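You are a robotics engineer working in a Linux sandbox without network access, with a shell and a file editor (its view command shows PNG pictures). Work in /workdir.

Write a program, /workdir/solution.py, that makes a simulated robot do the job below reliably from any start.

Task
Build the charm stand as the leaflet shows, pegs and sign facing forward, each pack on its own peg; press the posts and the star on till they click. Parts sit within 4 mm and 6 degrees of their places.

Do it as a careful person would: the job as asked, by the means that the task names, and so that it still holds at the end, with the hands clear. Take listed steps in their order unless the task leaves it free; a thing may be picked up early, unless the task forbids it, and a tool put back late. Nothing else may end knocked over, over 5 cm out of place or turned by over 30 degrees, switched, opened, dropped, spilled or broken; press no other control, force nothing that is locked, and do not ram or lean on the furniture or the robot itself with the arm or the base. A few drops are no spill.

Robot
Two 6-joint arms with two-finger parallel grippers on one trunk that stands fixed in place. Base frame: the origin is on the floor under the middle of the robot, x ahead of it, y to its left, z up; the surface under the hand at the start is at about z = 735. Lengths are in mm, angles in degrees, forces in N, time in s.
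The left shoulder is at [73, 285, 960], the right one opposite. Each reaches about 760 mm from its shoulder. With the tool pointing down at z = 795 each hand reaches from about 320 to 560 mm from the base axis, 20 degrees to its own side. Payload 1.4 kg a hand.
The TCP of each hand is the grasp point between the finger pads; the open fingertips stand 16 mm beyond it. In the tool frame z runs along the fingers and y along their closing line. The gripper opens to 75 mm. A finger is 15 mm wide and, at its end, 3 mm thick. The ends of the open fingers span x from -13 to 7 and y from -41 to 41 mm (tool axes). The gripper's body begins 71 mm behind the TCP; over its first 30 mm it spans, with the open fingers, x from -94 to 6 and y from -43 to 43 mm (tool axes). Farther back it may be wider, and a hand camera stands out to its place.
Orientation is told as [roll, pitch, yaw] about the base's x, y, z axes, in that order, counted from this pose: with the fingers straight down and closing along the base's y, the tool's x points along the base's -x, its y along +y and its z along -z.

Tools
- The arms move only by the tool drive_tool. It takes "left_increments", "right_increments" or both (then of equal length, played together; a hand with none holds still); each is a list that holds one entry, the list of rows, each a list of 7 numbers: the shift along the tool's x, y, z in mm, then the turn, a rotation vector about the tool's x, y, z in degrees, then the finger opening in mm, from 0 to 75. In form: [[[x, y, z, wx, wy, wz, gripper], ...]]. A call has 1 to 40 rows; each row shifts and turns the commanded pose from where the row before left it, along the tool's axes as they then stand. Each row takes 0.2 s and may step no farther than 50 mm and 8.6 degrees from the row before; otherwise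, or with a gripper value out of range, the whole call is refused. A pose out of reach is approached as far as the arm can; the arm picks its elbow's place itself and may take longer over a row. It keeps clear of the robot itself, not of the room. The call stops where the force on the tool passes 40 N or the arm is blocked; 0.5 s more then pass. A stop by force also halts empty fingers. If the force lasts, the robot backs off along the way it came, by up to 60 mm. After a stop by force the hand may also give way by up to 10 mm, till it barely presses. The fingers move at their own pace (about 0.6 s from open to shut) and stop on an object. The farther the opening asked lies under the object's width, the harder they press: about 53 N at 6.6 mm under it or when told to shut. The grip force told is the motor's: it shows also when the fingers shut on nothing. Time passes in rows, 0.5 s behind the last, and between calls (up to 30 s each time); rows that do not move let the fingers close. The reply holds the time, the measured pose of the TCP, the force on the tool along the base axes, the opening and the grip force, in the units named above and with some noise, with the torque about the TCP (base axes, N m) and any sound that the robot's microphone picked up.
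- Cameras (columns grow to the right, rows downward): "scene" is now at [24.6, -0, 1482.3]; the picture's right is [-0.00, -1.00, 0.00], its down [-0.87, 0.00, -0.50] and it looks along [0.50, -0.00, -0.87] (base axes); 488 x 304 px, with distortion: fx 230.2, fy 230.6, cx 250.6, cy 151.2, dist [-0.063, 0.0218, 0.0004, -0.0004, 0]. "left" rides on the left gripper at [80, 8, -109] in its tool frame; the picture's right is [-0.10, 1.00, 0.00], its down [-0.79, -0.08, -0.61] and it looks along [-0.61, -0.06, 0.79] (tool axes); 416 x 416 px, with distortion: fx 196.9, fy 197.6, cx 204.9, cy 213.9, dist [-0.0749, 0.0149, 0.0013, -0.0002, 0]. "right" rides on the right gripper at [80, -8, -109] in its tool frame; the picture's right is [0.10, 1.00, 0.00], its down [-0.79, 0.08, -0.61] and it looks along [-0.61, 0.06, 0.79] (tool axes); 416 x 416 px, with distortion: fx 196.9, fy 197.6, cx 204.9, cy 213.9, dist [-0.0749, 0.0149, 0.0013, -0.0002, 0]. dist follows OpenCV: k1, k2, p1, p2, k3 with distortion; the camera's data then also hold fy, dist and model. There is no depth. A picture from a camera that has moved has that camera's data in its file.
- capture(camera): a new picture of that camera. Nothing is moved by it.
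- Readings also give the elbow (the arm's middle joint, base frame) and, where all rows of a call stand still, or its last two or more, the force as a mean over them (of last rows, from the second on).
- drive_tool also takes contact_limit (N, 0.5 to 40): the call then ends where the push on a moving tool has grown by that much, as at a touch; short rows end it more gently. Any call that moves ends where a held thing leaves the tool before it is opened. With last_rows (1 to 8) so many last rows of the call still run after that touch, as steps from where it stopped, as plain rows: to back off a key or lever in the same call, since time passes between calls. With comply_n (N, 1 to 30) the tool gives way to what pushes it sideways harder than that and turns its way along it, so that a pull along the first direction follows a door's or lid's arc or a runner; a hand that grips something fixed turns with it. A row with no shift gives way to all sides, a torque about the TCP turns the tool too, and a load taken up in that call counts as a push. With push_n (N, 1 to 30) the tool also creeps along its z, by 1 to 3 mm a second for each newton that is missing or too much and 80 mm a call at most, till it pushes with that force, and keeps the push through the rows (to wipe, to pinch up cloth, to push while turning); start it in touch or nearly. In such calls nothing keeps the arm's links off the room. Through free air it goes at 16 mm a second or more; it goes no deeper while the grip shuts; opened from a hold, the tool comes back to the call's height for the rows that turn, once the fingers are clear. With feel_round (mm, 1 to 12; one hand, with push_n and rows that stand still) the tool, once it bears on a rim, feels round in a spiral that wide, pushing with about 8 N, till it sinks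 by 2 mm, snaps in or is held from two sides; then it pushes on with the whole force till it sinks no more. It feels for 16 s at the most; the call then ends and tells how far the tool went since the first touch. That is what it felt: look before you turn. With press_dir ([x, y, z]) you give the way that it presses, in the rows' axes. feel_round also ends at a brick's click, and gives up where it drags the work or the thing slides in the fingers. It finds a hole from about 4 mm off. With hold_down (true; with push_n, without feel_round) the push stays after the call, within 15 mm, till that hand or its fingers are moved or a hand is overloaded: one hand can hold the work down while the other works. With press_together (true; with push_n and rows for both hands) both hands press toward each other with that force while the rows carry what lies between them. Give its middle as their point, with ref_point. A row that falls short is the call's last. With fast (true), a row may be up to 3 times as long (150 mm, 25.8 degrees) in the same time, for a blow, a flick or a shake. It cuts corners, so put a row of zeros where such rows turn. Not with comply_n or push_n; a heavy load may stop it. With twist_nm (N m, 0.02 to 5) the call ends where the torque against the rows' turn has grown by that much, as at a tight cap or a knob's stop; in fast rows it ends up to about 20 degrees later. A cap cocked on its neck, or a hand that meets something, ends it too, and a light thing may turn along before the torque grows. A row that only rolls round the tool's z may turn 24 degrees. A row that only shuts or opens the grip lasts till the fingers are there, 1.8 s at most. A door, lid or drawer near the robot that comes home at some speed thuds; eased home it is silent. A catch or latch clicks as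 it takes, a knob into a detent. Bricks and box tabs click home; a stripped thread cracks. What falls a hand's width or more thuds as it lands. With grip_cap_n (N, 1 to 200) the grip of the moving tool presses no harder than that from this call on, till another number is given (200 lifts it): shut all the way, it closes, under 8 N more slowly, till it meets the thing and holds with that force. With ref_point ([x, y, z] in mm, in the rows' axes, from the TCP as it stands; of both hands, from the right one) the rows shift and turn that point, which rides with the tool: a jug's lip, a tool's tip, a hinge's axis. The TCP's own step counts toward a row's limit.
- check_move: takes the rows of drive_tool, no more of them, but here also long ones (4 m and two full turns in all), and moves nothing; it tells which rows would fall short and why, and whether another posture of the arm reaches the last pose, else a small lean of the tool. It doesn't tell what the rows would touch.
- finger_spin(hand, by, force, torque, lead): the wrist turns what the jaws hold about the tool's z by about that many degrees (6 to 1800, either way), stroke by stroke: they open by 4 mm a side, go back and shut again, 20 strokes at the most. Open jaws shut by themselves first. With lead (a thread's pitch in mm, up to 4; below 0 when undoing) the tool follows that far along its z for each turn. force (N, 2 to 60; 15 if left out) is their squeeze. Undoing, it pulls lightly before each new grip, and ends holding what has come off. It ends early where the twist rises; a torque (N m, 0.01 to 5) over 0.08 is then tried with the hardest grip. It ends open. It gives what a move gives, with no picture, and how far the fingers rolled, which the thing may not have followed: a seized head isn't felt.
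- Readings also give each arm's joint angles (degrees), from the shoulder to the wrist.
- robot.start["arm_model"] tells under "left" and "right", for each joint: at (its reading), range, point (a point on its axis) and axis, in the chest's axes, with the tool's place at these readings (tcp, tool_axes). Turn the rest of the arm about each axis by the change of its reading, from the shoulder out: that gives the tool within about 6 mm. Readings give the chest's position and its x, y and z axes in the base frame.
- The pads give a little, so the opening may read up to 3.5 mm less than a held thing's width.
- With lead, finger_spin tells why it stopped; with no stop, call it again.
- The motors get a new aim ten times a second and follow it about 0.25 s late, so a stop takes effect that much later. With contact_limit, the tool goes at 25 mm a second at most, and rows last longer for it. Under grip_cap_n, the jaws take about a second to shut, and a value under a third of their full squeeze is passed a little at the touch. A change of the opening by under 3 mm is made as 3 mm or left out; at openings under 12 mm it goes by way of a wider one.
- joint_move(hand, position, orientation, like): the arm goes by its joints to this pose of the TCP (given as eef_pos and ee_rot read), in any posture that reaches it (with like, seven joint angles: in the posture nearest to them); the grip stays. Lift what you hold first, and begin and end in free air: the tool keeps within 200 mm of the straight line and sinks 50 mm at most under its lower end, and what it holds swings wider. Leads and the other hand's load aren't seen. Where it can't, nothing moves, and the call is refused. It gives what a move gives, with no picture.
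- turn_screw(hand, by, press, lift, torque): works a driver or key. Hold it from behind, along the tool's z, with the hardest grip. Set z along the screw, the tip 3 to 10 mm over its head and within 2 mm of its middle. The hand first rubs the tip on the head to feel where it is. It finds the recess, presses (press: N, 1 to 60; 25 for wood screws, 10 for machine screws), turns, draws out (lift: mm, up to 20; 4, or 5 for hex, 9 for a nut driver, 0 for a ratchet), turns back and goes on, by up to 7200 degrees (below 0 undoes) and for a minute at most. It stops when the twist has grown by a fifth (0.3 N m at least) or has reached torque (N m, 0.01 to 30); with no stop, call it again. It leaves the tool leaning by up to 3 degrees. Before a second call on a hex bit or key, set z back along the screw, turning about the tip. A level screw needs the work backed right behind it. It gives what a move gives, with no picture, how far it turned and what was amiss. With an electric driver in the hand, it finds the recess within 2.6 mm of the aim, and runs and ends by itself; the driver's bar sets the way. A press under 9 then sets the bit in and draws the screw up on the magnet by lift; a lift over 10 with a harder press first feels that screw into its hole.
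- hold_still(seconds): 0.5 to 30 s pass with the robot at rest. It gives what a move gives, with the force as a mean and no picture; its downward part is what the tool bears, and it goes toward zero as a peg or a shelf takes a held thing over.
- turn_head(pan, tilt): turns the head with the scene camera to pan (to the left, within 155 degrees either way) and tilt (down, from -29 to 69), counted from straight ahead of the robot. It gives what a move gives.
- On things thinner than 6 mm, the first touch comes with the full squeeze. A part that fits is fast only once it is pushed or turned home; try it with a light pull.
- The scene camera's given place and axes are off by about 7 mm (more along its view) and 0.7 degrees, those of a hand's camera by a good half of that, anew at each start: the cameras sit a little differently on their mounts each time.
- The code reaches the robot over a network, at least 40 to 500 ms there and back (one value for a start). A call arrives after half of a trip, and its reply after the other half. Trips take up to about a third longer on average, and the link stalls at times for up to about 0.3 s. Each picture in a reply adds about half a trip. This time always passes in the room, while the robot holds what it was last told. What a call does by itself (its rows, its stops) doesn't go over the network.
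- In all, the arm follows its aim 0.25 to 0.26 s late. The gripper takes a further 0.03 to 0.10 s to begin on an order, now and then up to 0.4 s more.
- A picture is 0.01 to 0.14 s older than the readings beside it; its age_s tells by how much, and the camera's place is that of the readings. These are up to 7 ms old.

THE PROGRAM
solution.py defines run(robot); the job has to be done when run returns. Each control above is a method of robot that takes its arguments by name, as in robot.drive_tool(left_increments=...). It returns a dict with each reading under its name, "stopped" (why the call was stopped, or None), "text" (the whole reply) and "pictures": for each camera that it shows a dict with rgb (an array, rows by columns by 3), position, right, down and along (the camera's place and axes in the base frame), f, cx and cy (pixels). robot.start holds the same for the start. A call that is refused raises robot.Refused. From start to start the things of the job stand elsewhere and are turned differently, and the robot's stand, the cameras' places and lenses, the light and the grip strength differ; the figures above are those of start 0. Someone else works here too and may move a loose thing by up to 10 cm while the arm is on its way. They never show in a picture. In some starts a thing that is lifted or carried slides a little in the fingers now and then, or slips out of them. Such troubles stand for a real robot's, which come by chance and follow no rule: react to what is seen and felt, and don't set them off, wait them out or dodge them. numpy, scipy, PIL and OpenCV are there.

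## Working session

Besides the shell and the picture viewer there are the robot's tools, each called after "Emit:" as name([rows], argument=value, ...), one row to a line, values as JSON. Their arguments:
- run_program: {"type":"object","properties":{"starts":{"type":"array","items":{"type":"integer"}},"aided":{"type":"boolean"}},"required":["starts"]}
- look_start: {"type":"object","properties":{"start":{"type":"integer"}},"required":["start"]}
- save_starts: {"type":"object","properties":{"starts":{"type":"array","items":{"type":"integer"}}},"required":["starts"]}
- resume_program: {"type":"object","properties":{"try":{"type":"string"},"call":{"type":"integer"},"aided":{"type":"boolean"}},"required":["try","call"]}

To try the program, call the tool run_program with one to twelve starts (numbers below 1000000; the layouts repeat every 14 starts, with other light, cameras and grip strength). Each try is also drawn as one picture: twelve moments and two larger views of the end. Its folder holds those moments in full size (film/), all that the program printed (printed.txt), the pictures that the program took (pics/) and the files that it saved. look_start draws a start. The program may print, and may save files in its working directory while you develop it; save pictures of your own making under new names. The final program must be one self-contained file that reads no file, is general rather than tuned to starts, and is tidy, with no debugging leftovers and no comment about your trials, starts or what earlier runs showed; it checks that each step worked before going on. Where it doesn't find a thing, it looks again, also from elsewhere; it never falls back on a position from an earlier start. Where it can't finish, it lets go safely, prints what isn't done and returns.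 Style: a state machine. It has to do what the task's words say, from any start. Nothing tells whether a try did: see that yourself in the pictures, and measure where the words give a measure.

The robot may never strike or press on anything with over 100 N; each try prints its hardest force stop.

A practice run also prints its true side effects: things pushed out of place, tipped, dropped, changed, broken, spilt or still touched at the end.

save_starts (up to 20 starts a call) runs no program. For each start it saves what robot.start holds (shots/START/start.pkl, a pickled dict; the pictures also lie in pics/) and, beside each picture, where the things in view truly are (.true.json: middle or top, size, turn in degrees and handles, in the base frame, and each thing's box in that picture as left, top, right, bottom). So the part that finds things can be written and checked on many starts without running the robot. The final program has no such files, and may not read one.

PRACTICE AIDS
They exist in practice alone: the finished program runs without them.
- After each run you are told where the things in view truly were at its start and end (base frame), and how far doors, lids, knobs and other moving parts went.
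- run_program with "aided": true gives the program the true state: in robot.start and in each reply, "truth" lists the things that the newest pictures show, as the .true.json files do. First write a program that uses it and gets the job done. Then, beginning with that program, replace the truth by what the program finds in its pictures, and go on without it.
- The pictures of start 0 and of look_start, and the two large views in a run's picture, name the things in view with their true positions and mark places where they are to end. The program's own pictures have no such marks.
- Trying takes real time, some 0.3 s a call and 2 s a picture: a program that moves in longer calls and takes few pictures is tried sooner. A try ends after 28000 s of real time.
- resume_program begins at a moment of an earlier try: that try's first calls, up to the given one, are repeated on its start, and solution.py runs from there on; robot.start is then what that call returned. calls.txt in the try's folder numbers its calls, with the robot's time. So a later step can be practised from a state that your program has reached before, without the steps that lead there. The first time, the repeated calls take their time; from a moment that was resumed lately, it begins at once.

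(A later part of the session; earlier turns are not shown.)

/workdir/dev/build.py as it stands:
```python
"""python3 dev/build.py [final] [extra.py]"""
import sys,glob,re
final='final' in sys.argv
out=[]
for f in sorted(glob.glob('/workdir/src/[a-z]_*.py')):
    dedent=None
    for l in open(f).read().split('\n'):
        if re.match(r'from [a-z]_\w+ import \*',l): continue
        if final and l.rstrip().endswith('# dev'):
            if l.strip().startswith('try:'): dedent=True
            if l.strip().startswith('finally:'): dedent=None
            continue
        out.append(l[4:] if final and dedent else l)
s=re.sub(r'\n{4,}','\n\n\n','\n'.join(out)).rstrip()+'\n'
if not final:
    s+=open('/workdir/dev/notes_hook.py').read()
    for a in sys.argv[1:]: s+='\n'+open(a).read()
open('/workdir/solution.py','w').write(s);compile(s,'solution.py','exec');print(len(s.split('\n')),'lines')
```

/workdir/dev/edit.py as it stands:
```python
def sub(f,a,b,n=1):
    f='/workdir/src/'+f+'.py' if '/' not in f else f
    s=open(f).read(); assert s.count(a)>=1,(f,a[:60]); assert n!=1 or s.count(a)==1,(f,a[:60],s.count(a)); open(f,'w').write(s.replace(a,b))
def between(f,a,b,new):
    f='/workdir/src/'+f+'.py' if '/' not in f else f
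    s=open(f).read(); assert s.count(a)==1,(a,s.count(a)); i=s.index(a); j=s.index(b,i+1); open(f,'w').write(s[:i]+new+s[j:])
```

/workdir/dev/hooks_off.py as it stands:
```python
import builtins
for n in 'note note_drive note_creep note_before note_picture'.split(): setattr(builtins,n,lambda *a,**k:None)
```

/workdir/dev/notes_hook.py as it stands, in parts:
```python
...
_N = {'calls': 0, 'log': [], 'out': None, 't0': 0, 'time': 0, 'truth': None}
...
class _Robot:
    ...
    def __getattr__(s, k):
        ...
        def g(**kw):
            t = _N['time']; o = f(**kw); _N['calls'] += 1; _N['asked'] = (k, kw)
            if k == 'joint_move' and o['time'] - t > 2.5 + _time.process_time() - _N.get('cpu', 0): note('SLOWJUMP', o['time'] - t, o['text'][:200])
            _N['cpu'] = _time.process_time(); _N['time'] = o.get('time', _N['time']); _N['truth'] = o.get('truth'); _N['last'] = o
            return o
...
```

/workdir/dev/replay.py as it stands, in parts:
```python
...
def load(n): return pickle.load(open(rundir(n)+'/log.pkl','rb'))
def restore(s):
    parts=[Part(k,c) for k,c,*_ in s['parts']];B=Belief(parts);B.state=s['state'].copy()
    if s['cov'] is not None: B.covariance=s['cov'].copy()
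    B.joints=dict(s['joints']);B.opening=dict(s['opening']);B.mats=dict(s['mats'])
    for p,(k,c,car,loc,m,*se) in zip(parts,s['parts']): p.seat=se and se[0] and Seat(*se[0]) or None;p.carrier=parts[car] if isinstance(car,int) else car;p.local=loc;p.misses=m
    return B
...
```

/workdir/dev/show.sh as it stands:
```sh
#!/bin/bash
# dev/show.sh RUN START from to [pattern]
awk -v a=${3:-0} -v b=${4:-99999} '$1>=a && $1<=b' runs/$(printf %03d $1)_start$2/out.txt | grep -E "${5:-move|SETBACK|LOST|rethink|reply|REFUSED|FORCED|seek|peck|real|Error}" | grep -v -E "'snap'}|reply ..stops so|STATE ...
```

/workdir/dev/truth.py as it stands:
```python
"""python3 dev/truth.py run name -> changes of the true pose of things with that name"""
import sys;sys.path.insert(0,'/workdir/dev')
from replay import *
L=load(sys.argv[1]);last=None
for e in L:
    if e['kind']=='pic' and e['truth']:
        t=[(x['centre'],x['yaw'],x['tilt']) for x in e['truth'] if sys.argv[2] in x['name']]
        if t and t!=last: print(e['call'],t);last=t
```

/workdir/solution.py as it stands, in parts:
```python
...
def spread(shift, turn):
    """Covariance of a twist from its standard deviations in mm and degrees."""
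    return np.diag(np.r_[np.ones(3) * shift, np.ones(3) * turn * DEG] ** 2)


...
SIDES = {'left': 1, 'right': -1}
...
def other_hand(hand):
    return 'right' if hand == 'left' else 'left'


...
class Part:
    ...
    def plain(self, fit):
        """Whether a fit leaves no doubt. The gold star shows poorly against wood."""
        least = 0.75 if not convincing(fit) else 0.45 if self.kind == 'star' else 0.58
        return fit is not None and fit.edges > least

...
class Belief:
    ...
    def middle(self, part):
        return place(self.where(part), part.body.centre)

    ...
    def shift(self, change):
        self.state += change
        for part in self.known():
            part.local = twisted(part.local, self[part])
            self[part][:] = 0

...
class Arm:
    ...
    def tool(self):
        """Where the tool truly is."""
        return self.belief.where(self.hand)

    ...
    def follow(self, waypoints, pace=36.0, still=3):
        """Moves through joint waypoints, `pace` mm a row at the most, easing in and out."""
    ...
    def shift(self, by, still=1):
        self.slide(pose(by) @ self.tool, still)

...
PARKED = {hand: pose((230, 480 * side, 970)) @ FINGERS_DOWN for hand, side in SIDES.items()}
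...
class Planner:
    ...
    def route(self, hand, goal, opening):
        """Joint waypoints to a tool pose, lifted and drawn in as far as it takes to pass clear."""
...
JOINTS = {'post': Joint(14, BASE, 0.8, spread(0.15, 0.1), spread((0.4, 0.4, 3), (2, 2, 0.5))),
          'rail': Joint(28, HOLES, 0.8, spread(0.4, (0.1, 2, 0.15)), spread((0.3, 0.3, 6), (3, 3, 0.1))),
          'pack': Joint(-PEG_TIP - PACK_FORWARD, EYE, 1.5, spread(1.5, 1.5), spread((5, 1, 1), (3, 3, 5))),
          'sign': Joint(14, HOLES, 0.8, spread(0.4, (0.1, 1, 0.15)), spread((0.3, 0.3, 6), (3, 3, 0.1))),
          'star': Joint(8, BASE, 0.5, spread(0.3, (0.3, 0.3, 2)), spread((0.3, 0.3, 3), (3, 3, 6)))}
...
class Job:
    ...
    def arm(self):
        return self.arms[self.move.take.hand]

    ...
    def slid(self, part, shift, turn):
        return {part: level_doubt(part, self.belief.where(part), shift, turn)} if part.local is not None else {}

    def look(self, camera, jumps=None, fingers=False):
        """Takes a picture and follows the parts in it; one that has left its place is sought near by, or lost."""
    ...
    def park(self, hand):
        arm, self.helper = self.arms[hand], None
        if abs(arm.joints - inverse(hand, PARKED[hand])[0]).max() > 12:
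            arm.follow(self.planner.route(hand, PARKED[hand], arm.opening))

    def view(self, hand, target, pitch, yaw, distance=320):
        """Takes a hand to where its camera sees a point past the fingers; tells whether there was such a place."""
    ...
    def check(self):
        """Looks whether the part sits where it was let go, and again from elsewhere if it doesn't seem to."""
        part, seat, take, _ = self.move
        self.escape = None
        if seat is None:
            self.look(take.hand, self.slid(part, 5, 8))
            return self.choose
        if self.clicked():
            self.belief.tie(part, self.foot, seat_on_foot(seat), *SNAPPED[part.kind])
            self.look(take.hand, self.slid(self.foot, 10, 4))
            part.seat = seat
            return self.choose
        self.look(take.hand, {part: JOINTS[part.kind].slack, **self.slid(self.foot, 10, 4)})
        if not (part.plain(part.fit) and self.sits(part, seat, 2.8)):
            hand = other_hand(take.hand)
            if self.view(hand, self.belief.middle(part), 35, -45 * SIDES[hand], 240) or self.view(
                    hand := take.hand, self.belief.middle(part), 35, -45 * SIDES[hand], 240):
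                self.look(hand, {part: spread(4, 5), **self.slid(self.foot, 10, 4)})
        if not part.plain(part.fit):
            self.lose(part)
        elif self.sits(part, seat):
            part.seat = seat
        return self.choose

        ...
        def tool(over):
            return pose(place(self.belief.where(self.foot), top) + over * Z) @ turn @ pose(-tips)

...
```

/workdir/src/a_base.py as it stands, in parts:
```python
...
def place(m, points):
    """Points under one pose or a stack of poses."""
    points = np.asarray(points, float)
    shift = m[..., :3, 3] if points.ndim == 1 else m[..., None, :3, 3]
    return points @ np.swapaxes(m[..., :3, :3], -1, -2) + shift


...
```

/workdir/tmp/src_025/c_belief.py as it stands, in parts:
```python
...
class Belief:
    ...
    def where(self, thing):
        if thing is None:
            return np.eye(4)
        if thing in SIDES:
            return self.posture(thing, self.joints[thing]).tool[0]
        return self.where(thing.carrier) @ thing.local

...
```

View /workdir/tmp/a.png

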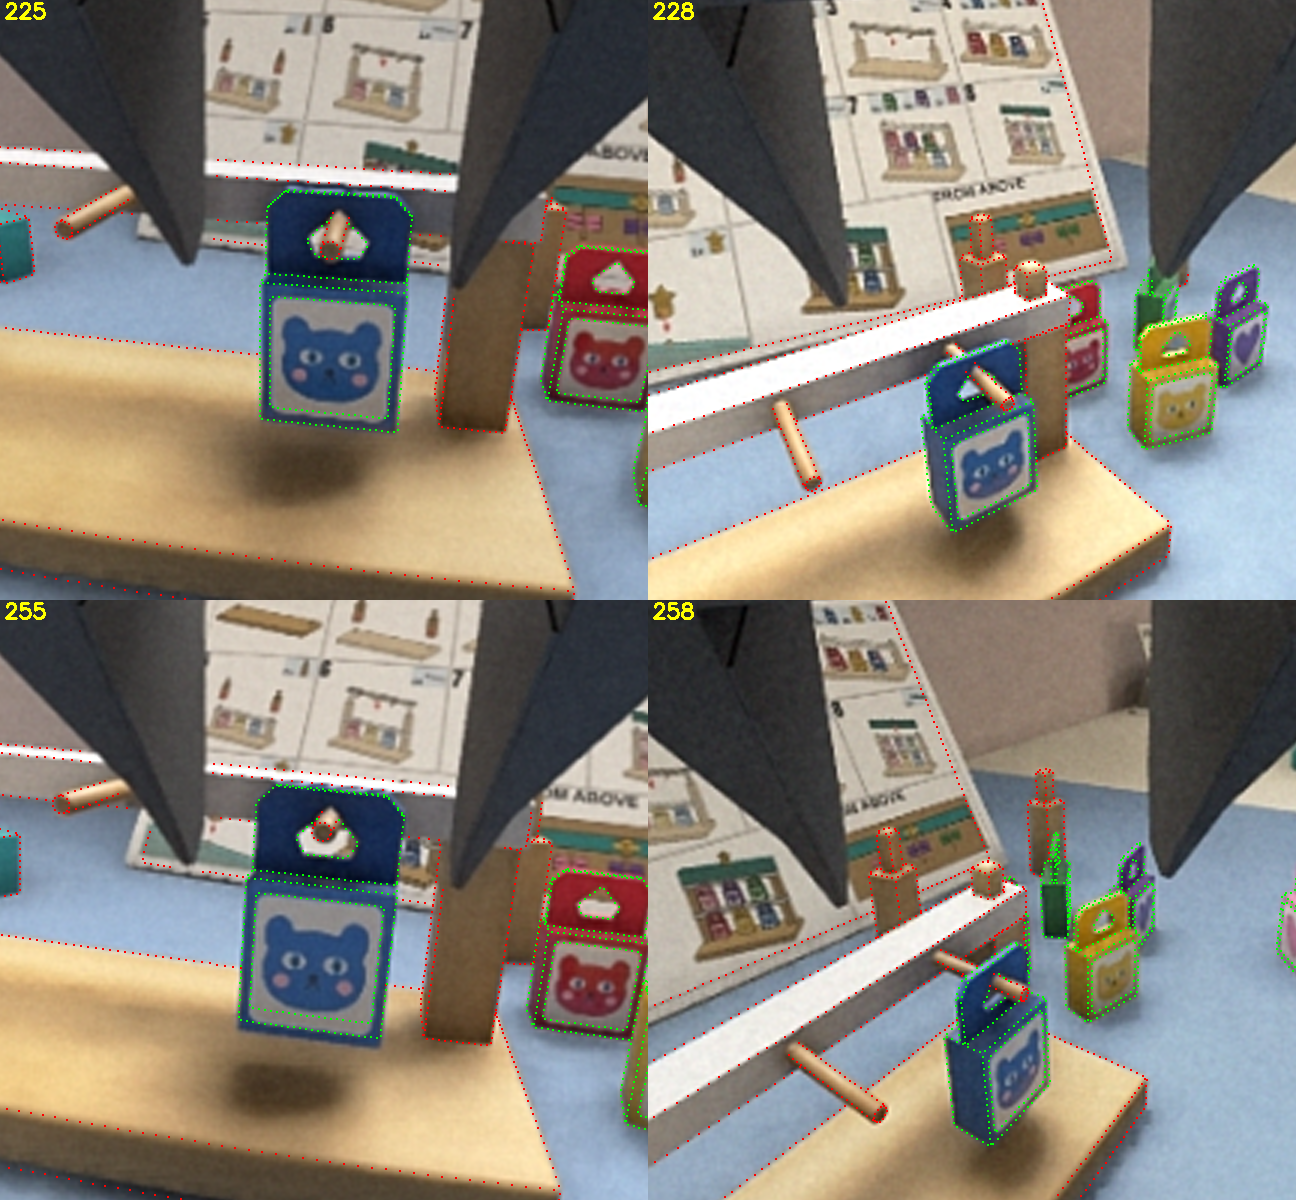

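```bash
cd /workdir && ls -l --time-style=full-iso runs/025_start*/out.txt runs/025_start*/solution.py | awk '{print $7,$9}'; grep -h real runs/025_start*/out.txt; python3 - <<'E'
import sys; sys.path.insert(0,'dev')
from edit import *
sub('f_job',"""            arm.follow(self.planner.route(hand, PARKED[hand], arm.opening))
""","""            try:
                path = self.planner.route(hand, PARKED[hand], arm.opening)
            except Setback:
                arm.shift(15 * Z - 40 * arm.tool[:3, 2])
                raise
            arm.follow(path)
""")
sub('f_job',"""            hand = other_hand(take.hand)
            if self.view(hand, self.belief.middle(part), 35, -45 * SIDES[hand], 240) or self.view(
                    hand := take.hand, self.belief.middle(part), 35, -45 * SIDES[hand], 240):
                self.look(hand, {part: spread(4, 5), **self.slid(self.foot, 10, 4)})
""","""            doubt = JOINTS[part.kind].slack if part.plain(part.fit) else spread(4, 5)
            for hand in (other_hand(take.hand), take.hand):
                if self.view(hand, self.belief.middle(part), 35, -45 * SIDES[hand], 240):
                    self.look(hand, {part: doubt, **self.slid(self.foot, 10, 4)})
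                    break
""")
E
python3 dev/build.py; cat tmp/t4.py | head -50; (timeout 550 python3 tmp/t4.py "range(0,7)" > tmp/o1.txt 2>&1 &) ; timeout 550 python3 tmp/t4.py "range(7,14)" > tmp/o2.txt 2>&1; sleep 5; cat tmp/o1.txt tmp/o2.txt | cut -c1-220
```

```text
18:46:42.362450493 runs/025_start28/out.txt
18:21:43.022791140 runs/025_start28/solution.py
19:11:33.114383545 runs/025_start29/out.txt
18:21:46.174987033 runs/025_start29/solution.py
19:20:25.542802519 runs/025_start32/out.txt
18:21:44.885111894 runs/025_start32/solution.py
19:57:11.266260578 runs/025_start35/out.txt
18:21:44.284993902 runs/025_start35/solution.py
19:09:04.814390205 runs/025_start39/out.txt
18:22:09.128585018 runs/025_start39/solution.py
19:52:56.746272008 runs/025_start41/out.txt
18:22:08.363179856 runs/025_start41/solution.py
344 744 real 1497.38 cpu 389.82
838 2202 real 2985.27 cpu 918.96
827 2571 real 3518.74 cpu 1161.78
1655 4647 real 5724.83 cpu 1813.87
648 1857 real 2811.45 cpu 1041.05
1276 4375 real 5443.47 cpu 2042.88
2605 lines
"""offline planner test on the true layouts"""
import sys;sys.path[:0]=['/workdir/src','/workdir/dev']
import hooks_off
from f_job import *
import pickle,time,vis0,kin,json
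np.set_printoptions(precision=0,suppress=True,linewidth=170)
def layout(s):
    seen={}
    for k in range(s,34,14):
        for c in ['scene','left','right']:
            for t in json.load(open(f'/workdir/shots/{k}/pics/000_{c}.true.json'))['things']: seen[t['name'],tuple(t['centre'])]=t
    out=[]
    for o in vis0.truth_objs([seen[k] for k in sorted(seen)]):
        if not any(np.linalg.norm(o[1][:3,3]-p[1][:3,3])<5 for p in out): out.append(o)
    return out
def desc(a):
    t=a.at@a.grip.tool;r=kin.to_rpy(t[:3,:3]);return '%s w%d p%d y%d c%.1f'%(a.hand[0],a.grip.width,-r[1],r[2],a.cost)
class R:
    def __init__(s,k): s.start=pickle.load(open(f'/workdir/shots/{k}/start.pkl','rb'))
def mkjob(s):
    J=Job(R(s));B=J.belief
    for h in SIDES: B.read(h,inverse(h,PARKED[h])[0],75)
    for k,M,n in layout(s):
        p=[p for p in J.parts if p.local is None and p.kind==k and (k!='pack' or p.colour in n)]
        if p: B.put(p[0],None,M,np.eye(6))
    return J
def play(J,verbose=True,routes=True,until=None):
    B=J.belief;out=[]
    while J.plan()==J.reach:
        p,seat,take,leave=J.move;h=take.hand
        if not any(take.grip is g for g in GRIPS[p.kind]):
            out.append('DRAG %s %s'%(desc(take),(leave.at-take.at)[:2,3]));at=pose(-3*Z)@leave.at
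            import t5
            at2=pose((TABLE-place(at,p.body.rims)[:,2].min())*Z)@at
            if lies_flat(p,at): at2=t5.settle(J,p,at2)[0]
            B.put(p,None,at if at2 is None else at2,np.eye(6))
            if until and until(J): break
            continue
        try:
            if routes:
                B.read(other_hand(h),inverse(other_hand(h),PARKED[other_hand(h)])[0],75)
                J.planner.route(h,pose(take.back)@take.at@take.grip.tool,take.opening)
                t=pose(J.spot_of(p).way)@take.at@take.grip.tool;B.read(h,B.joints_for(h,t)[0],take.grip.width);B.put(p,h,inv(take.grip.tool),np.eye(6))
                J.planner.route(h,J.tool_for(J.way(p.kind) if seat else LIFT),take.grip.width)
                B.read(h,B.joints_for(h,pose(leave.back)@leave.at@take.grip.tool)[0],leave.opening)
        except Setback as e:
            out.append('NOROUTE %s %s %s %s>%s'%(p,p.carrier,seat and describe(seat),desc(take),desc(leave)))
            if 'dbg' in sys.argv: pickle.dump((B.joints,),open('tmp/nr.pkl','wb'));raise
        if seat:
            B.put(p,J.foot,seat_on_foot(seat),np.eye(6));p.seat=seat
0 55s built 14 missing [] RELAY red pack@4 r w18 p22 y89 c1.2>[ 510. -360.] 0 c1.1 | RELAY yellow pack@5 r w40 p7 y-8 c1.4>[ 285. -225.] -59 c1.4 | RELAY green pack@11 r w40 p0 y4 c1.2>[ 285. -405.] -59 c1.2 | sign l w5 
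1 39s built 14 missing [] RELAY yellow pack@5 r w40 p0 y4 c1.4>[ 285. -180.] -59 c1.2 | RELAY pink pack@11 r w18 p22 y-85 c1.1>[ 330. -315.] 40 c1.1
2 39s built 14 missing [] RELAY red pack@4 r w40 p7 y-2 c1.6>[285. -90.] -59 c0.9 | RELAY yellow pack@5 r w40 p7 y-6 c0.9>[ 285. -225.] -59 c0.9
3 35s built 14 missing [] RELAY star@0 l w8 p45 y-65 c0.5>[285. -90.] -59 c0.5 | RELAY yellow pack@5 r w40 p7 y8 c0.9>[ 285. -180.] -59 c0.9
4 50s built 14 missing [] RELAY star@0 r w8 p37 y64 c0.2>[285.  45.] 59 c0.3 | RELAY yellow pack@5 r w18 p22 y86 c1.1>[ 465. -270.] -59 c1.1 | RELAY pink pack@11 r w40 p0 y-14 c1.2>[ 285. -225.] -59 c1.2 | sign l w5 p52 
5 29s built 14 missing [] sign l w5 p45 y-3 c3.3>c5.1
7 42s built 14 missing [] RELAY star@0 l w8 p37 y-64 c0.2>[330.  45.] -40 c0.2 | RELAY red pack@5 r w40 p14 y-4 c1.0>[ 330. -135.] -59 c0.7 | RELAY post@6 r w22 p22 y-7 c0.1>[ 330. -180.] 40 c0.1 | sign l w5 p52 y5 c3.1>
8 29s built 14 missing [] sign l w5 p45 y-5 c3.3>c5.1
9 31s built 14 missing [] sign l w5 p52 y26 c3.1>c4.5
10 37s built 14 missing [] RELAY yellow pack@5 r w40 p0 y35 c1.2>[ 285. -180.] -59 c1.2 | sign l w5 p52 y-4 c3.1>c5.3
11 45s built 14 missing [] RELAY green pack@10 r w40 p0 y26 c1.2>[ 285. -360.] -59 c1.2 | RELAY pink pack@11 r w18 p22 y-76 c1.1>[ 330. -315.] 40 c1.1 | RELAY star@13 r w8 p7 y75 c0.8>[ 555. -180.] 0 c0.8
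12 26s built 14 missing [] 
13 33s built 14 missing [] RELAY star@0 r w32 p45 y14 c2.0>[330. -90.] -40 c1.0 | sign l w5 p37 y11 c3.6>c4.7
```

```bash
cd /workdir && tail -2 tmp/o1.txt | cut -c1-250; python3 - <<'E'
import sys; sys.path.insert(0,'dev')
from edit import *
sub('/workdir/dev/notes_hook.py',"            t = _N['time']; o = f(**kw)","            if _N['calls'] > 1250 or _time.process_time() - _N['c0'] > 900: raise RuntimeError('too long')\n            t = _N['time']; o = f(**kw)")
E
python3 dev/build.py; grep -h real runs/019_start*/out.txt runs/023*/out.txt
```

```text
4 50s built 14 missing [] RELAY star@0 r w8 p37 y64 c0.2>[285.  45.] 59 c0.3 | RELAY yellow pack@5 r w18 p22 y86 c1.1>[ 465. -270.] -59 c1.1 | RELAY pink pack@11 r w40 p0 y-14 c1.2>[ 285. -225.] -59 c1.2 | sign l w5 p52 y26 c3.1>c4.5
5 29s built 14 missing [] sign l w5 p45 y-3 c3.3>c5.1
2606 lines
456 724 real 578.52 cpu 109.24
730 1140 real 942.59 cpu 164.27
550 782 real 652.86 cpu 117.16
791 1546 real 953.49 cpu 257.13
```

Emit:
run_program(starts=[28,35,41,32], aided=true)

```text
start 28: the program ran to its end; ended at 1198 s after 674 calls; force stops 0; side effects: none; picture: runs/027_start28/film.png
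truly, at the start (base frame, mm): peg rail middle [325.0, 214.0, 742.0], turned -68.0 degrees; red bear pack middle [459.0, -271.0, 768.0], turned -91.0 degrees; yellow bear pack middle [305.0, -247.0, 768.0], turned -98.0 degrees; blue bear pack middle [512.0, -401.0, 768.0], turned -89.0 degrees; peg rail middle [497.0, 219.0, 742.0], turned -83.0 degrees; pink heart pack middle [346.0, -306.0, 768.0], turned -122.0 degrees; purple heart pack middle [409.0, -320.0, 768.0], turned -82.0 degrees; green heart pack middle [283.0, -402.0, 768.0], turned -86.0 degrees; header sign middle [626.0, 154.0, 757.0], turned -98.0 degrees; square post middle [616.0, -239.0, 782.0], turned -112.0 degrees; square post middle [550.0, -289.0, 782.0], turned -54.0 degrees; square post middle [683.0, -296.0, 782.0], turned -125.0 degrees; square post middle [593.0, -505.0, 782.0], turned -97.0 degrees; star topper middle [552.0, -218.0, 754.0], turned -63.0 degrees; stand foot middle [433.0, -100.0, 751.0], turned -90.0 degrees
truly, at the end (base frame, mm): peg rail middle [434.0, -100.0, 826.0], turned -90.0 degrees; red bear pack middle [424.0, -34.0, 802.0], turned -90.0 degrees; yellow bear pack middle [424.0, -100.0, 802.0], turned -90.0 degrees; blue bear pack middle [424.0, -166.0, 802.0], turned -90.0 degrees; peg rail middle [434.0, -100.0, 906.0], turned -90.0 degrees; pink heart pack middle [424.0, -34.0, 882.0], turned -89.0 degrees; purple heart pack middle [424.0, -100.0, 882.0], turned -90.0 degrees; green heart pack middle [423.0, -166.0, 882.0], turned -90.0 degrees; header sign middle [455.0, -100.0, 935.0], turned -90.0 degrees; square post middle [455.0, -212.0, 800.0], turned 0.0 degrees; square post middle [455.0, 12.0, 800.0], turned 90.0 degrees; square post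 middle [455.0, -212.0, 880.0], turned -1.0 degrees; square post middle [455.0, 12.0, 880.0], turned 0.0 degrees; star topper middle [455.0, -100.0, 969.0], turned -90.0 degrees
The stand is built.

start 35: the program crashed; ended at 2467 s after 1251 calls; force stops 0; side effects: stand star is still touched; picture: runs/027_start35/film.png
truly, at the start (base frame, mm): peg rail middle [418.0, 388.0, 742.0], turned -119.0 degrees; red bear pack middle [553.0, -122.0, 768.0], turned -94.0 degrees; yellow bear pack middle [490.0, -139.0, 768.0], turned -106.0 degrees; blue bear pack middle [492.0, -317.0, 768.0], turned -86.0 degrees; peg rail middle [556.0, 366.0, 742.0], turned -90.0 degrees; pink heart pack middle [401.0, -237.0, 768.0], turned -50.0 degrees; purple heart pack middle [508.0, -212.0, 768.0], turned -85.0 degrees; green heart pack middle [563.0, -203.0, 768.0], turned -61.0 degrees; header sign middle [673.0, 298.0, 757.0], turned -114.0 degrees; square post middle [624.0, -106.0, 782.0], turned -80.0 degrees; square post middle [562.0, -63.0, 782.0], turned -96.0 degrees; square post middle [621.0, -278.0, 782.0], turned -97.0 degrees; square post middle [547.0, -374.0, 782.0], turned -101.0 degrees; star topper middle [608.0, 64.0, 754.0], turned -65.0 degrees; stand foot middle [483.0, 50.0, 751.0], turned -90.0 degrees
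truly, at the end (base frame, mm): peg rail middle [485.0, 49.0, 906.0], turned -90.0 degrees; red bear pack middle [474.0, 115.0, 802.0], turned -90.0 degrees; yellow bear pack middle [474.0, 49.0, 802.0], turned -90.0 degrees; blue bear pack middle [474.0, -17.0, 802.0], turned -90.0 degrees; peg rail middle [485.0, 49.0, 826.0], turned -90.0 degrees; pink heart pack middle [474.0, 115.0, 882.0], turned -90.0 degrees; purple heart pack middle [475.0, 49.0, 882.0], turned 90.0 degrees; green heart pack middle [473.0, -17.0, 882.0], turned -90.0 degrees; header sign middle [505.0, 49.0, 935.0], turned -90.0 degrees; square post middle [505.0, -62.0, 880.0], turned -1.0 degrees; square post middle [505.0, 162.0, 800.0], turned -179.0 degrees; square post middle [505.0, 162.0, 880.0], turned -90.0 degrees; square post middle [505.0, -62.0, 800.0], turned -1.0 degrees; star topper middle [511.0, 47.0, 991.0], turned -91.0 degrees; stand foot middle [483.0, 50.0, 751.0], turned -90.0 degrees; leaflet middle [778.0, -72.0, 868.0], turned -96.0 degrees
Setback: one end of the rail does not go on.
Setback: the rail does not lie as it seemed.
Setback: the right arm was stopped: stopped in row 4 (right hand): the held thing left the tool; the commanded pose is now the measured one.
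Setback: the left arm was stopped: stopped in row 6 (left hand): the held thing left the tool; the commanded pose is now the measured one.
Setback: the fingers missed the sign.
Setback: the star does not line up.
Setback: the star does not line up.
Traceback (most recent call last):
  File "solution.py", line 2524, in run
    Job(robot).run()
    ~~~~~~~~~~~~~~^^
  File "solution.py", line 2512, in run
    state = state()
  File "solution.py", line 2304, in fit_on
    self.line_up(turns_about(Z, [137.5 * peck])[0] @ X * 0.45 * max(peck - 1, 0) ** 0.5 + (depth + 3) * Z, -Z)
    ~~~~~~~~~~~~^^^^^^^^^^^^^^^^^^^^^^^^^^^^^^^^^^^^^^^^^^^^^^^^^^^^^^^^^^^^^^^^^^^^^^^^^^^^^^^^^^^^^^^^^^^^^^
  File "solution.py", line 2281, in line_up
    self.arm.approach(self.tool_for(offset), place(part.local, points), way, 0.6 * within, 1.0 + within / 3)
    ~~~~~~~~~~~~~~~~~^^^^^^^^^^^^^^^^^^^^^^^^^^^^^^^^^^^^^^^^^^^^^^^^^^^^^^^^^^^^^^^^^^^^^^^^^^^^^^^^^^^^^^^
  File "solution.py", line 1254, in approach
    self.jump(end)
    ~~~~~~~~~^^^^^
  File "solution.py", line 1180, in jump
    reply = self.robot.joint_move(hand=self.hand, position=position.tolist(), orientation=angles.tolist(),
  File "solution.py", line 2542, in g
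    if _N['calls'] > 1250 or _time.process_time() - _N['c0'] > 900: raise RuntimeError('too long')
                                                                    ^^^^^^^^^^^^^^^^^^^^^^^^^^^^^^
RuntimeError: too long

start 41: the program ran to its end; ended at 1249 s after 654 calls; force stops 0; side effects: none; picture: runs/027_start41/film.png
truly, at the start (base frame, mm): peg rail middle [347.0, 201.0, 742.0], turned -91.0 degrees; red bear pack middle [556.0, -168.0, 768.0], turned -100.0 degrees; yellow bear pack middle [381.0, -221.0, 768.0], turned -61.0 degrees; blue bear pack middle [404.0, -355.0, 768.0], turned -65.0 degrees; peg rail middle [495.0, 312.0, 742.0], turned -91.0 degrees; pink heart pack middle [450.0, -284.0, 768.0], turned -55.0 degrees; purple heart pack middle [453.0, -175.0, 768.0], turned -86.0 degrees; green heart pack middle [351.0, -349.0, 768.0], turned -57.0 degrees; header sign middle [657.0, 323.0, 757.0], turned -79.0 degrees; square post middle [666.0, -168.0, 782.0], turned -76.0 degrees; square post middle [489.0, -225.0, 782.0], turned -97.0 degrees; square post middle [698.0, -265.0, 782.0], turned -54.0 degrees; square post middle [567.0, -271.0, 782.0], turned -113.0 degrees; star topper middle [679.0, -78.0, 754.0], turned -76.0 degrees; paint middle [318.0, -799.0, 762.0], turned -90.0 degrees; stand foot middle [483.0, 0.0, 751.0], turned -90.0 degrees
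truly, at the end (base frame, mm): peg rail middle [484.0, 0.0, 826.0], turned -90.0 degrees; red bear pack middle [474.0, 66.0, 802.0], turned -90.0 degrees; yellow bear pack middle [474.0, 0.0, 802.0], turned -90.0 degrees; blue bear pack middle [473.0, -66.0, 802.0], turned -90.0 degrees; peg rail middle [485.0, 0.0, 906.0], turned -90.0 degrees; pink heart pack middle [474.0, 66.0, 882.0], turned -89.0 degrees; purple heart pack middle [474.0, 0.0, 882.0], turned -90.0 degrees; green heart pack middle [473.0, -66.0, 882.0], turned -90.0 degrees; header sign middle [505.0, 0.0, 935.0], turned -90.0 degrees; square post middle [505.0, 112.0, 880.0], turned -91.0 degrees; square post middle [505.0, -112.0, 800.0], turned 0.0 degrees; square post middle [505.0, -112.0, 880.0], turned -1.0 degrees; square post middle [505.0, 112.0, 800.0], turned 179.0 degrees; star topper middle [728.0, -113.0, 754.0], turned -77.0 degrees; paint middle [318.0, -799.0, 762.0], turned -90.0 degrees
Not done: star.

start 32: the program ran to its end; ended at 1732 s after 853 calls; force stops 0; side effects: none; picture: runs/027_start32/film.png
truly, at the start (base frame, mm): peg rail middle [397.0, 342.0, 742.0], turned -96.0 degrees; red bear pack middle [582.0, -201.0, 768.0], turned -92.0 degrees; yellow bear pack middle [474.0, -176.0, 768.0], turned -93.0 degrees; blue bear pack middle [544.0, -383.0, 768.0], turned -86.0 degrees; peg rail middle [506.0, 328.0, 742.0], turned -96.0 degrees; pink heart pack middle [282.0, -240.0, 768.0], turned -105.0 degrees; purple heart pack middle [384.0, -199.0, 768.0], turned -71.0 degrees; green heart pack middle [335.0, -311.0, 768.0], turned -52.0 degrees; header sign middle [595.0, 239.0, 757.0], turned -93.0 degrees; square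 post middle [607.0, -154.0, 782.0], turned -90.0 degrees; square post middle [540.0, -191.0, 782.0], turned -84.0 degrees; square post middle [438.0, -298.0, 782.0], turned -125.0 degrees; square post middle [564.0, -288.0, 782.0], turned -98.0 degrees; star topper middle [580.0, -4.0, 754.0], turned -115.0 degrees; stand foot middle [433.0, 0.0, 751.0], turned -90.0 degrees
truly, at the end (base frame, mm): peg rail middle [435.0, 0.0, 906.0], turned -90.0 degrees; red bear pack middle [424.0, 66.0, 802.0], turned -90.0 degrees; yellow bear pack middle [424.0, 0.0, 802.0], turned -90.0 degrees; blue bear pack middle [424.0, -66.0, 802.0], turned -90.0 degrees; peg rail middle [434.0, 0.0, 826.0], turned -90.0 degrees; pink heart pack middle [425.0, 66.0, 882.0], turned -90.0 degrees; purple heart pack middle [423.0, 0.0, 882.0], turned -90.0 degrees; green heart pack middle [424.0, -66.0, 882.0], turned -90.0 degrees; header sign middle [455.0, 1.0, 935.0], turned -90.0 degrees; square post middle [455.0, -112.0, 880.0], turned 0.0 degrees; square post middle [455.0, 112.0, 880.0], turned -90.0 degrees; square post middle [455.0, 112.0, 800.0], turned 0.0 degrees; square post middle [455.0, -112.0, 800.0], turned 0.0 degrees; star topper middle [455.0, 1.0, 969.0], turned -92.0 degrees; paint middle [268.0, -799.0, 762.0], turned -90.0 degrees
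Setback: the pink pack does not lie as it seemed.
Setback: the left arm was stopped: stopped in row 7 (left hand): the held thing left the tool; the commanded pose is now the measured one.
Setback: the right arm does not get to its place.
The stand is built.
```

```bash
cd /workdir; grep -h real runs/027_start*/out.txt; W=190 dev/show.sh 27 41 0 140 "move|SETBACK|LOST|inspect|closed|reply|rethink|seek star"; python3 dev/truth.py 27:41 star;  W=190 dev/show.sh 27 41 600 700 "move|SETBACK|LOST|inspect|closed|reply|rethink|seek star|STATE"
```

```text
674 1198 real 1295.90 cpu 331.07
853 1731 real 1717.85 cpu 400.11
1251 2467 real 2416.68 cpu 637.72
654 1249 real 1241.81 cpu 255.20
6 seek star (0.74 0.83 1.00) [693.3 -81.8 735 ]/29
24 move post post0@112 <R w22 at[583 -276 779] p44 y72 c0.7> <R w22 at[513 112 796] p44 y0 c2.5>
32 closed 21.10
6 [([679.0, -78.0, 754.0], -76.0, 0)]
184 [([728.0, -113.0, 754.0], -77.0, 0)]
602 STATE let_go
604 STATE check
605 STATE choose
606 STATE plan
606 move sign sign1@0 <L w5.4 at[663 324 789] p37 y12 c3.6> <L w5.4 at[514 -0 968] p37 y0 c4.6>
606 STATE reach
611 STATE grasp
615 closed 4.70
616 STATE carry
620 STATE fit_on
645 STATE slide_on
649 STATE let_go
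651 STATE check
652 STATE choose
653 STATE plan
653 STATE finish
```

```bash
cd /workdir && W=170 dev/show.sh 27 35 0 1300 "move|SETBACK|LOST|inspect|reply|rethink|peck|started"
```

```text
24 move star None <L w8 at[602 61 766] p37 y-71 c0.4> <L w8 at[333 49 767] p37 y-130 c0.2>
46 move post post0@112 <L w22 at[553 -71 779] p37 y-4 c0.8> <L w22 at[501 159 797] p37 y-89 c0.9>
70 peck 0 -4.35 0.60 [0.2 0.3 9.7]
83 move post post0@-112 <R w22 at[539 -384 781] p22 y-10 c0.1> <R w22 at[501 -74 799] p22 y90 c0.2>
109 peck 0 -0.04 3.30 [0.9 0.3 14 ]
124 peck 1 -4.98 0.10 [-0 -0.3 9 ]
139 move rail rail0@0 <L w22 at[572 325 755] p29 y-90 c0.9> <L w22 at[501 14 839] p29 y-89 c0.3>
143 move rail rail0@0 <L w22 at[572 329 755] p22 y-89 c0.7> <L w22 at[500 13 839] p22 y-89 c0.7>
189 peck 0 -3.95 -0.50 [1.5 -0.6 23.2 1.4 -0.6 24.9]
190 started [1.2 -1 21.6 1.3 -1 26.1]
190 SETBACK one end of the rail does not go on
193 rethink rail None <L w22 at[320 -163 756] p18 y-109 c0.2>
209 move rail rail0@0 <L w22 at[345 -100 755] p30 y-110 c0.0> <L w22 at[500 79 839] p29 y-89 c0.3>
228 peck 0 -3.69 0.00 [0.4 -0.1 24.6 0.4 -0.1 24 ]
229 started [0.1 -0.4 24.5 -0.2 -0.4 24.5]
239 move blue pack pack0@-66 <R w40 at[482 -327 759] p37 y4 c0.1> <R w40 at[465 -24 794] p37 y0 c0.8>
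274 move yellow pack pack0@0 <R w40 at[480 -146 769] p37 y-15 c1.2> <R w40 at[464 42 804] p37 y0 c1.7>
312 move red pack None <R w40 at[545 -130 761] p14 y-3 c0.8> <R w40 at[328 -131 761] p14 y-60 c0.7>
335 move red pack pack0@66 <L w40 at[327 -129 759] p37 y-59 c0.1> <L w40 at[464 107 793] p37 y0 c2.1>
364 move post None <R w22 at[612 -286 780] p22 y-7 c0.1> <R w22 at[326 -183 780] p22 y39 c0.1>
396 move post post1@112 <L w22 at[327 -176 780] p22 y-50 c0.1> <L w22 at[500 159 879] p22 y-89 c0.2>
421 peck 0 -3.51 0.20 [1.1 0.4 10.5]
434 move post post1@-112 <R w22 at[615 -115 780] p29 y9 c0.2> <R w22 at[500 -75 878] p29 y90 c0.5>
497 peck 0 -4.25 -0.20 [-0.1 1.3 9.8]
512 move rail rail1@0 <L w22 at[448 402 755] p-14 y61 c1.5> <L w22 at[500 77 918] p-14 y89 c3.1>
518 move rail rail1@0 <L w22 at[455 408 755] p-14 y61 c1.5> <L w22 at[500 78 918] p-14 y90 c3.1>
521 LOST rail
521 SETBACK the rail does not lie as it seemed
526 inspect rail ([451.9 446.3 742.6] [0 -0 1]) 1.00 (0.91 1.00 1.00)
528 inspect rail ([451.2 446.6 742.1] [0 -0 1]) 2.00 (0.91 1.00 1.00) (0.91 1.00 1.00)
528 move rail None <L w22 at[483 461 756] p29 y62 c0.0> <L w22 at[470 461 755] p29 y109 c0.0>
550 move rail rail1@0 <L w22 at[470 472 755] p29 y-69 c0.0> <L w22 at[500 80 919] p29 y-89 c0.4>
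576 peck 0 -3.52 0.70 [1.7 -0.4 25.3 1.9 -0.4 23.6]
577 started [0.1 -0.8 24.2 0.6 -0.8 25.8]
587 move pink pack pack1@66 <R w40 at[392 -249 758] p44 y39 c0.3> <R w40 at[464 108 873] p45 y0 c0.3>
599 rethink pink pack pack1@66 <R w40 at[463 107 880] p42 y0 c0.3>
618 move purple pack pack1@0 <R w40 at[498 -221 769] p37 y5 c0.6> <R w40 at[462 42 884] p37 y0 c1.7>
628 reply {'stopped': 'stopped in row 4 (R hand): the held thing L the tool; '}
628 SETBACK the R arm was stopped: stopped in row 4 (R hand): the held thing L the tool; 
628 LOST purple pack
634 inspect purple pack ([462.1 -226.5 743.4] [-1 0 -0]) 1.00 (0.91 0.99 1.00)
636 inspect purple pack ([461.5 -226.9 743.3] [-1 -0 -0]) 2.00 (0.91 0.99 1.00) (0.91 1.00 1.00)
636 move purple pack None <R w40 at[460 -227 758] p45 y15 c3.0> <R w40 at[462 -240 769] p-45 y-99 c3.0>
663 move purple pack pack1@0 <R w40 at[464 -230 759] p37 y79 c0.1> <R w40 at[464 42 874] p37 y0 c2.1>
688 move green pack pack1@-66 <R w40 at[554 -214 759] p37 y29 c0.1> <R w40 at[462 -24 873] p37 y0 c2.1>
714 move sign sign1@0 <L w5.4 at[661 290 788] p52 y6 c3.1> <L w5.4 at[493 39 966] p52 y30 c4.7>
729 reply {'stopped': 'stopped in row 6 (L hand): the held thing L the tool; '}
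729 SETBACK the L arm was stopped: stopped in row 6 (L hand): the held thing L the tool; 
729 LOST sign
736 inspect sign ([663.9 289.9 756.8] [-0 -0 1]) 1.00 (0.98 0.82 1.00)
738 inspect sign ([664.4 290.7 756.1] [0 0 1]) 2.00 (0.97 0.83 1.00) (0.91 0.82 1.00)
738 move sign sign1@0 <L w5.4 at[660 292 789] p37 y-21 c3.6> <L w5.4 at[496 42 968] p37 y0 c4.7>
745 LOST sign
745 SETBACK the fingers missed the sign
752 inspect sign ([653.7 296.2 756.5] [-0 -0 1]) 1.00 (0.97 0.81 1.00)
754 inspect sign ([653.7 296.8 756 ] [-0 -0 1]) 2.00 (0.98 0.81 1.00) (0.93 0.82 1.00)
754 move sign sign1@0 <L w5.4 at[649 296 789] p37 y6 c3.6> <L w5.4 at[496 40 968] p37 y30 c4.8>
797 peck 0 -3.55 -0.20 [1.6 -1 10.7 0.7 -1 10.1]
798 started [0.6 -0.3 10.4 0.3 -0.3 9.9]
806 move star star1@0 <L w32.4 at[324 48 763] p30 y-40 c0.5> <L w32.4 at[495 41 978] p30 y0 c1.2>
872 peck 0 1.08 3.40 [0.6 -0.7 9.1]
885 peck 1 1.39 5.00 [1.6 -0.6 9.4]
917 peck 2 1.00 6.80 [0.9 -1.5 9 ]
941 peck 3 1.33 7.10 [1 -0.5 9.3]
981 SETBACK the star does not line up
984 rethink star star1@0 <L w32.4 at[499 42 974] p30 y0 c3.1>
1025 peck 0 0.67 3.70 [1.4 -2 8.7]
1048 peck 1 0.52 3.60 [0.8 -0.7 8.5]
1084 peck 2 1.81 4.20 [1.8 -1.1 9.8]
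1128 SETBACK the star does not line up
1131 rethink star star1@0 <L w32.4 at[499 41 974] p30 y0 c4.7>
1161 peck 0 1.82 5.30 [1.5 -0.1 9.8]
1190 peck 1 1.22 3.90 [1.8 -0.6 9.2]
1208 peck 2 0.62 4.90 [1.4 -0.8 8.6]
```

```bash
cd /workdir && W=150 dev/show.sh 27 35 806 945 "pic|line_up|sink|peck|closed|jump" | head -70; python3 - <<'E'
import sys;sys.path.insert(0,'/workdir/dev')
from replay import *
L=load('27:35')
for e in L:
    if e['kind']=='pic' and 806<e['call']<1030 and e['truth']:
        t={x['name']:x for x in e['truth']}
        B=restore(e['after']);st=[p for p in B.parts if p.kind=='star'][0];sg=[p for p in B.parts if p.kind=='sign'][0]
        if 'star topper' in t and 'header sign' in t and st.local is not None:
            d=np.array(t['star topper']['centre'])-t['header sign']['centre']
            print(e['call'],e['camera'],d,t['star topper']['yaw'],t['star topper']['tilt'],'est',place(B.where(st),(0,0,19))-place(B.where(sg),(0,0,22)),np.degrees(np.arccos(B.where(st)[2,2])).round(1), sg.local[:3,3])
E
```

```text
806 pic scene *foot:81/99/32 blue:73/23/66!
808 pic L *foot:89/99/61 *star:90/99/100
810 pic L *foot:88/85/38 *star:92/86/100
813 closed 31.00
816 pic L *foot:88/100/63 *star:84/99/87
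818 pic L *foot:89/99/58 *star:87/99/87
826 pic L *foot:89/99/57 *star:86/99/87
827 pic R foot:98/99/17
827 line_up [0.7 -0.5 -1.9] [0.5 0.8 -0.6]
834 pic L *foot:89/99/57 *star:86/99/87
835 pic R foot:98/100/17
835 line_up [0.9 -0.5 0.4] [0.4 0.7 -0.5]
850 pic L *foot:89/99/57 *star:87/99/87
851 pic R foot:98/100/17
851 line_up [1.2 -0.6 -0.3] [0.3 0.6 -0.5]
862 jump star [-2.6 0.4 2 ] [0.3 0.2 0.3] 0.87 0.90
862 pic L *foot:88/99/58 *star:90/99/87
863 pic R foot:97/100/17
863 line_up [-2.2 0.3 0.2] [0.8 1.6 -0.1]
870 pic L *foot:91/99/54 *star:86/98/87
871 pic R foot:98/100/17
871 line_up [0.3 -0.6 1.9] [-0.2 -0.2 -0 ]
871 sink 8.93 [499.8 40.3] -3.00
872 sink 5.08 [500 40.2] 0.40
872 peck 0 1.08 3.40 [0.6 -0.7 9.1]
883 pic L *foot:91/99/54 *star:88/99/87
884 pic R foot:98/100/17
884 line_up [0.4 -0.2 -0.3] [0.2 -0.4 0.1]
884 sink 6.69 [499.9 40 ] -3.20
885 sink 5.39 [501.1 39.6] 1.80
885 peck 1 1.39 5.00 [1.6 -0.6 9.4]
894 pic L *foot:90/99/55 *star:88/97/87
895 pic R foot:98/100/17
895 line_up [1 -1.3 0.1] [0.4 0.4 0 ]
898 pic L *foot:89/99/55 *star:88/98/87
899 pic R foot:98/100/17
899 line_up [-0.5 -0.4 -0.5] [0.3 0.1 0 ]
908 pic L *foot:89/99/55 *star:87/98/87
909 pic R foot:98/100/17
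909 line_up [0.3 -1.2 -0.5] [0.2 0.1 0.1]
914 pic L *foot:90/99/55 *star:88/98/87
915 pic R foot:98/100/17
915 line_up [-0.5 -0.7 -0.3] [0.2 0 0.1]
915 sink 6.68 [498.9 38.8] -3.40
916 sink 5.51 [499.8 38.5] -0.70
917 sink 5.00 [500.3 38.5] 3.40
917 peck 2 1.00 6.80 [0.9 -1.5 9 ]
935 pic L *foot:90/99/55 *star:88/98/87
936 pic R foot:97/100/17
936 line_up [0.6 -0.6 -0.9] [0.4 0.1 -0.2]
939 pic L *foot:90/99/55 *star:88/99/87
940 pic R foot:98/100/17
940 line_up [-0.1 -0.1 -0.6] [0.5 0 -0.2]
940 sink 6.35 [499.6 39.7] -3.60
941 sink 5.33 [500.3 38.8] 3.50
941 peck 3 1.33 7.10 [1 -0.5 9.3]
808 left [-172.    4. -181.] -131.0 0 est [-171.89    3.5  -181.74] 0.0 [ 21.98  -0.32 178.2 ]
810 left [-172.    4. -181.] -131.0 0 est [-171.84    3.62 -181.6 ] 0.0 [ 21.94  -0.31 178.25]
816 left [-91. -16.   4.] -114.0 1 est [-91.02 -16.42   4.  ] 1.4 [ 21.93  -0.34 178.34]
818 left [-2.  1. 54.] -91.0 1 est [-2.7   1.09 54.58] 0.8 [ 21.96  -0.38 178.35]
826 left [ 1.  0. 42.] -91.0 1 est [ 0.41 -0.66 42.49] 0.8 [ 21.98  -0.37 178.35]
827 right [ 1.  0. 43.] -91.0 1 est [ 0.94 -0.75 42.14] 0.9 [ 22.01  -0.4  178.34]
834 left [ 2.  0. 45.] -91.0 1 est [ 0.97 -0.7  44.49] 0.8 [ 22.04  -0.4  178.34]
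835 right [ 2.  0. 45.] -91.0 1 est [ 1.14 -0.72 44.41] 0.8 [ 22.08  -0.4  178.33]
850 left [ 2.  0. 44.] -91.0 1 est [ 1.29 -0.74 43.75] 0.7 [ 22.1   -0.41 178.32]
851 right [ 2.  0. 44.] -91.0 1 est [ 1.37 -0.74 43.72] 0.7 [ 22.11  -0.4  178.33]
862 left [ 1.  0. 43.] -90.0 1 est [-2.36  0.03 44.6 ] 1.2 [ 22.11  -0.4  178.32]
863 right [ 1.  0. 43.] -90.0 1 est [-1.72 -0.02 44.22] 1.8 [ 22.13  -0.39 178.32]
870 left [ 2.  0. 45.] -90.0 2 est [ 0.21 -0.59 45.9 ] 0.3 [ 22.13  -0.41 178.33]
871 right [ 2.  0. 45.] -90.0 2 est [ 0.2  -0.57 45.93] 0.3 [ 22.13  -0.39 178.33]
883 left [ 3.  0. 42.] -90.0 2 est [ 0.47 -0.37 43.59] 0.4 [ 22.14  -0.4  178.34]
884 right [ 3.  0. 42.] -90.0 2 est [ 0.29 -0.28 43.68] 0.5 [ 22.14  -0.4  178.34]
894 left [ 4. -2. 43.] -90.0 1 est [ 1.18 -1.97 44.13] 0.6 [ 22.13  -0.4  178.34]
895 right [ 4. -2. 43.] -90.0 1 est [ 1.15 -1.93 44.15] 0.5 [ 22.12  -0.4  178.35]
898 left [ 2. -1. 42.] -90.0 1 est [-0.41 -0.92 43.49] 0.3 [ 22.11  -0.41 178.35]
899 right [ 2. -1. 42.] -90.0 1 est [-0.44 -0.91 43.52] 0.3 [ 22.11  -0.4  178.35]
908 left [ 3. -2. 42.] -90.0 1 est [ 0.25 -1.71 43.56] 0.1 [ 22.1   -0.42 178.36]
909 right [ 3. -2. 42.] -90.0 1 est [ 0.3  -1.72 43.54] 0.2 [ 22.11  -0.41 178.36]
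914 left [ 2. -1. 42.] -90.0 1 est [-0.4  -1.14 43.64] 0.1 [ 22.1   -0.42 178.37]
915 right [ 2. -1. 42.] -90.0 1 est [-0.42 -1.13 43.68] 0.1 [ 22.1   -0.42 178.37]
935 left [ 4.  0. 42.] -91.0 1 est [ 1.01 -0.19 43.1 ] 0.4 [ 22.11  -0.42 178.37]
936 right [ 4.  0. 42.] -91.0 1 est [ 1.03 -0.15 43.09] 0.4 [ 22.11  -0.42 178.37]
939 left [ 3.  0. 42.] -91.0 1 est [ 0.32  0.26 43.33] 0.4 [ 22.12  -0.42 178.37]
940 right [ 3.  0. 42.] -91.0 1 est [ 0.31  0.27 43.35] 0.4 [ 22.12  -0.42 178.38]
952 left [ 2. -2. 42.] -91.0 1 est [-0.4  -1.61 43.91] 0.3 [ 22.13  -0.42 178.38]
953 right [ 2. -2. 42.] -91.0 1 est [-0.35 -1.57 43.89] 0.4 [ 22.13  -0.43 178.38]
956 left [ 2. -1. 42.] -91.0 1 est [-1.16 -1.05 43.86] 0.5 [ 22.13  -0.43 178.38]
957 right [ 1. -1. 43.] -91.0 1 est [-1.15 -1.05 43.87] 0.5 [ 22.13  -0.43 178.39]
960 left [ 2. -1. 43.] -91.0 1 est [-0.95 -1.08 44.46] 0.6 [ 22.13  -0.44 178.39]
961 right [ 1. -1. 43.] -91.0 1 est [-1.01 -1.06 44.53] 0.6 [ 22.14  -0.43 178.4 ]
972 left [ 2. -1. 42.] -91.0 1 est [-0.65 -1.12 43.92] 0.8 [ 22.14  -0.43 178.4 ]
973 right [ 2. -1. 42.] -91.0 1 est [-0.61 -1.12 43.92] 0.7 [ 22.14  -0.43 178.4 ]
980 left [ 2. -1. 43.] -91.0 1 est [-0.86 -0.92 44.68] 0.7 [ 22.15  -0.43 178.4 ]
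981 right [ 2. -1. 43.] -91.0 1 est [-0.86 -0.91 44.71] 0.7 [ 22.15  -0.43 178.41]
983 scene [ 1.  0. 61.] -91.0 1 est [-1.43 -1.26 61.79] 0.7 [ 22.16  -0.43 178.41]
984 left [ 1.  0. 61.] -91.0 1 est [-1.88 -0.35 62.22] 0.6 [ 22.16  -0.43 178.41]
987 left [ 3. -1. 59.] -91.0 1 est [ 0.45 -1.32 60.63] 0.4 [ 22.16  -0.42 178.41]
1000 left [ 6. -1. 45.] -90.0 1 est [ 2.53 -1.03 46.17] 0.4 [ 22.17  -0.42 178.41]
1001 right [ 6. -1. 46.] -90.0 1 est [ 2.59 -1.05 46.13] 0.4 [ 22.17  -0.42 178.41]
1010 left [ 2.  2. 42.] -90.0 1 est [-0.4   1.57 43.08] 0.9 [ 22.17  -0.41 178.41]
1011 right [ 2.  2. 42.] -90.0 1 est [-0.38  1.56 43.08] 0.9 [ 22.17  -0.41 178.41]
1018 left [ 3.  1. 42.] -90.0 1 est [ 0.55  0.46 43.09] 1.3 [ 22.17  -0.4  178.41]
1019 right [ 3.  0. 42.] -90.0 1 est [ 0.61  0.44 43.06] 1.3 [ 22.17  -0.4  178.41]
1022 left [ 2. -1. 42.] -91.0 1 est [-0.22 -0.69 43.08] 0.1 [ 22.18  -0.41 178.41]
1023 right [ 3. -1. 42.] -91.0 1 est [-0.26 -0.68 43.11] 0.1 [ 22.17  -0.4  178.41]
```

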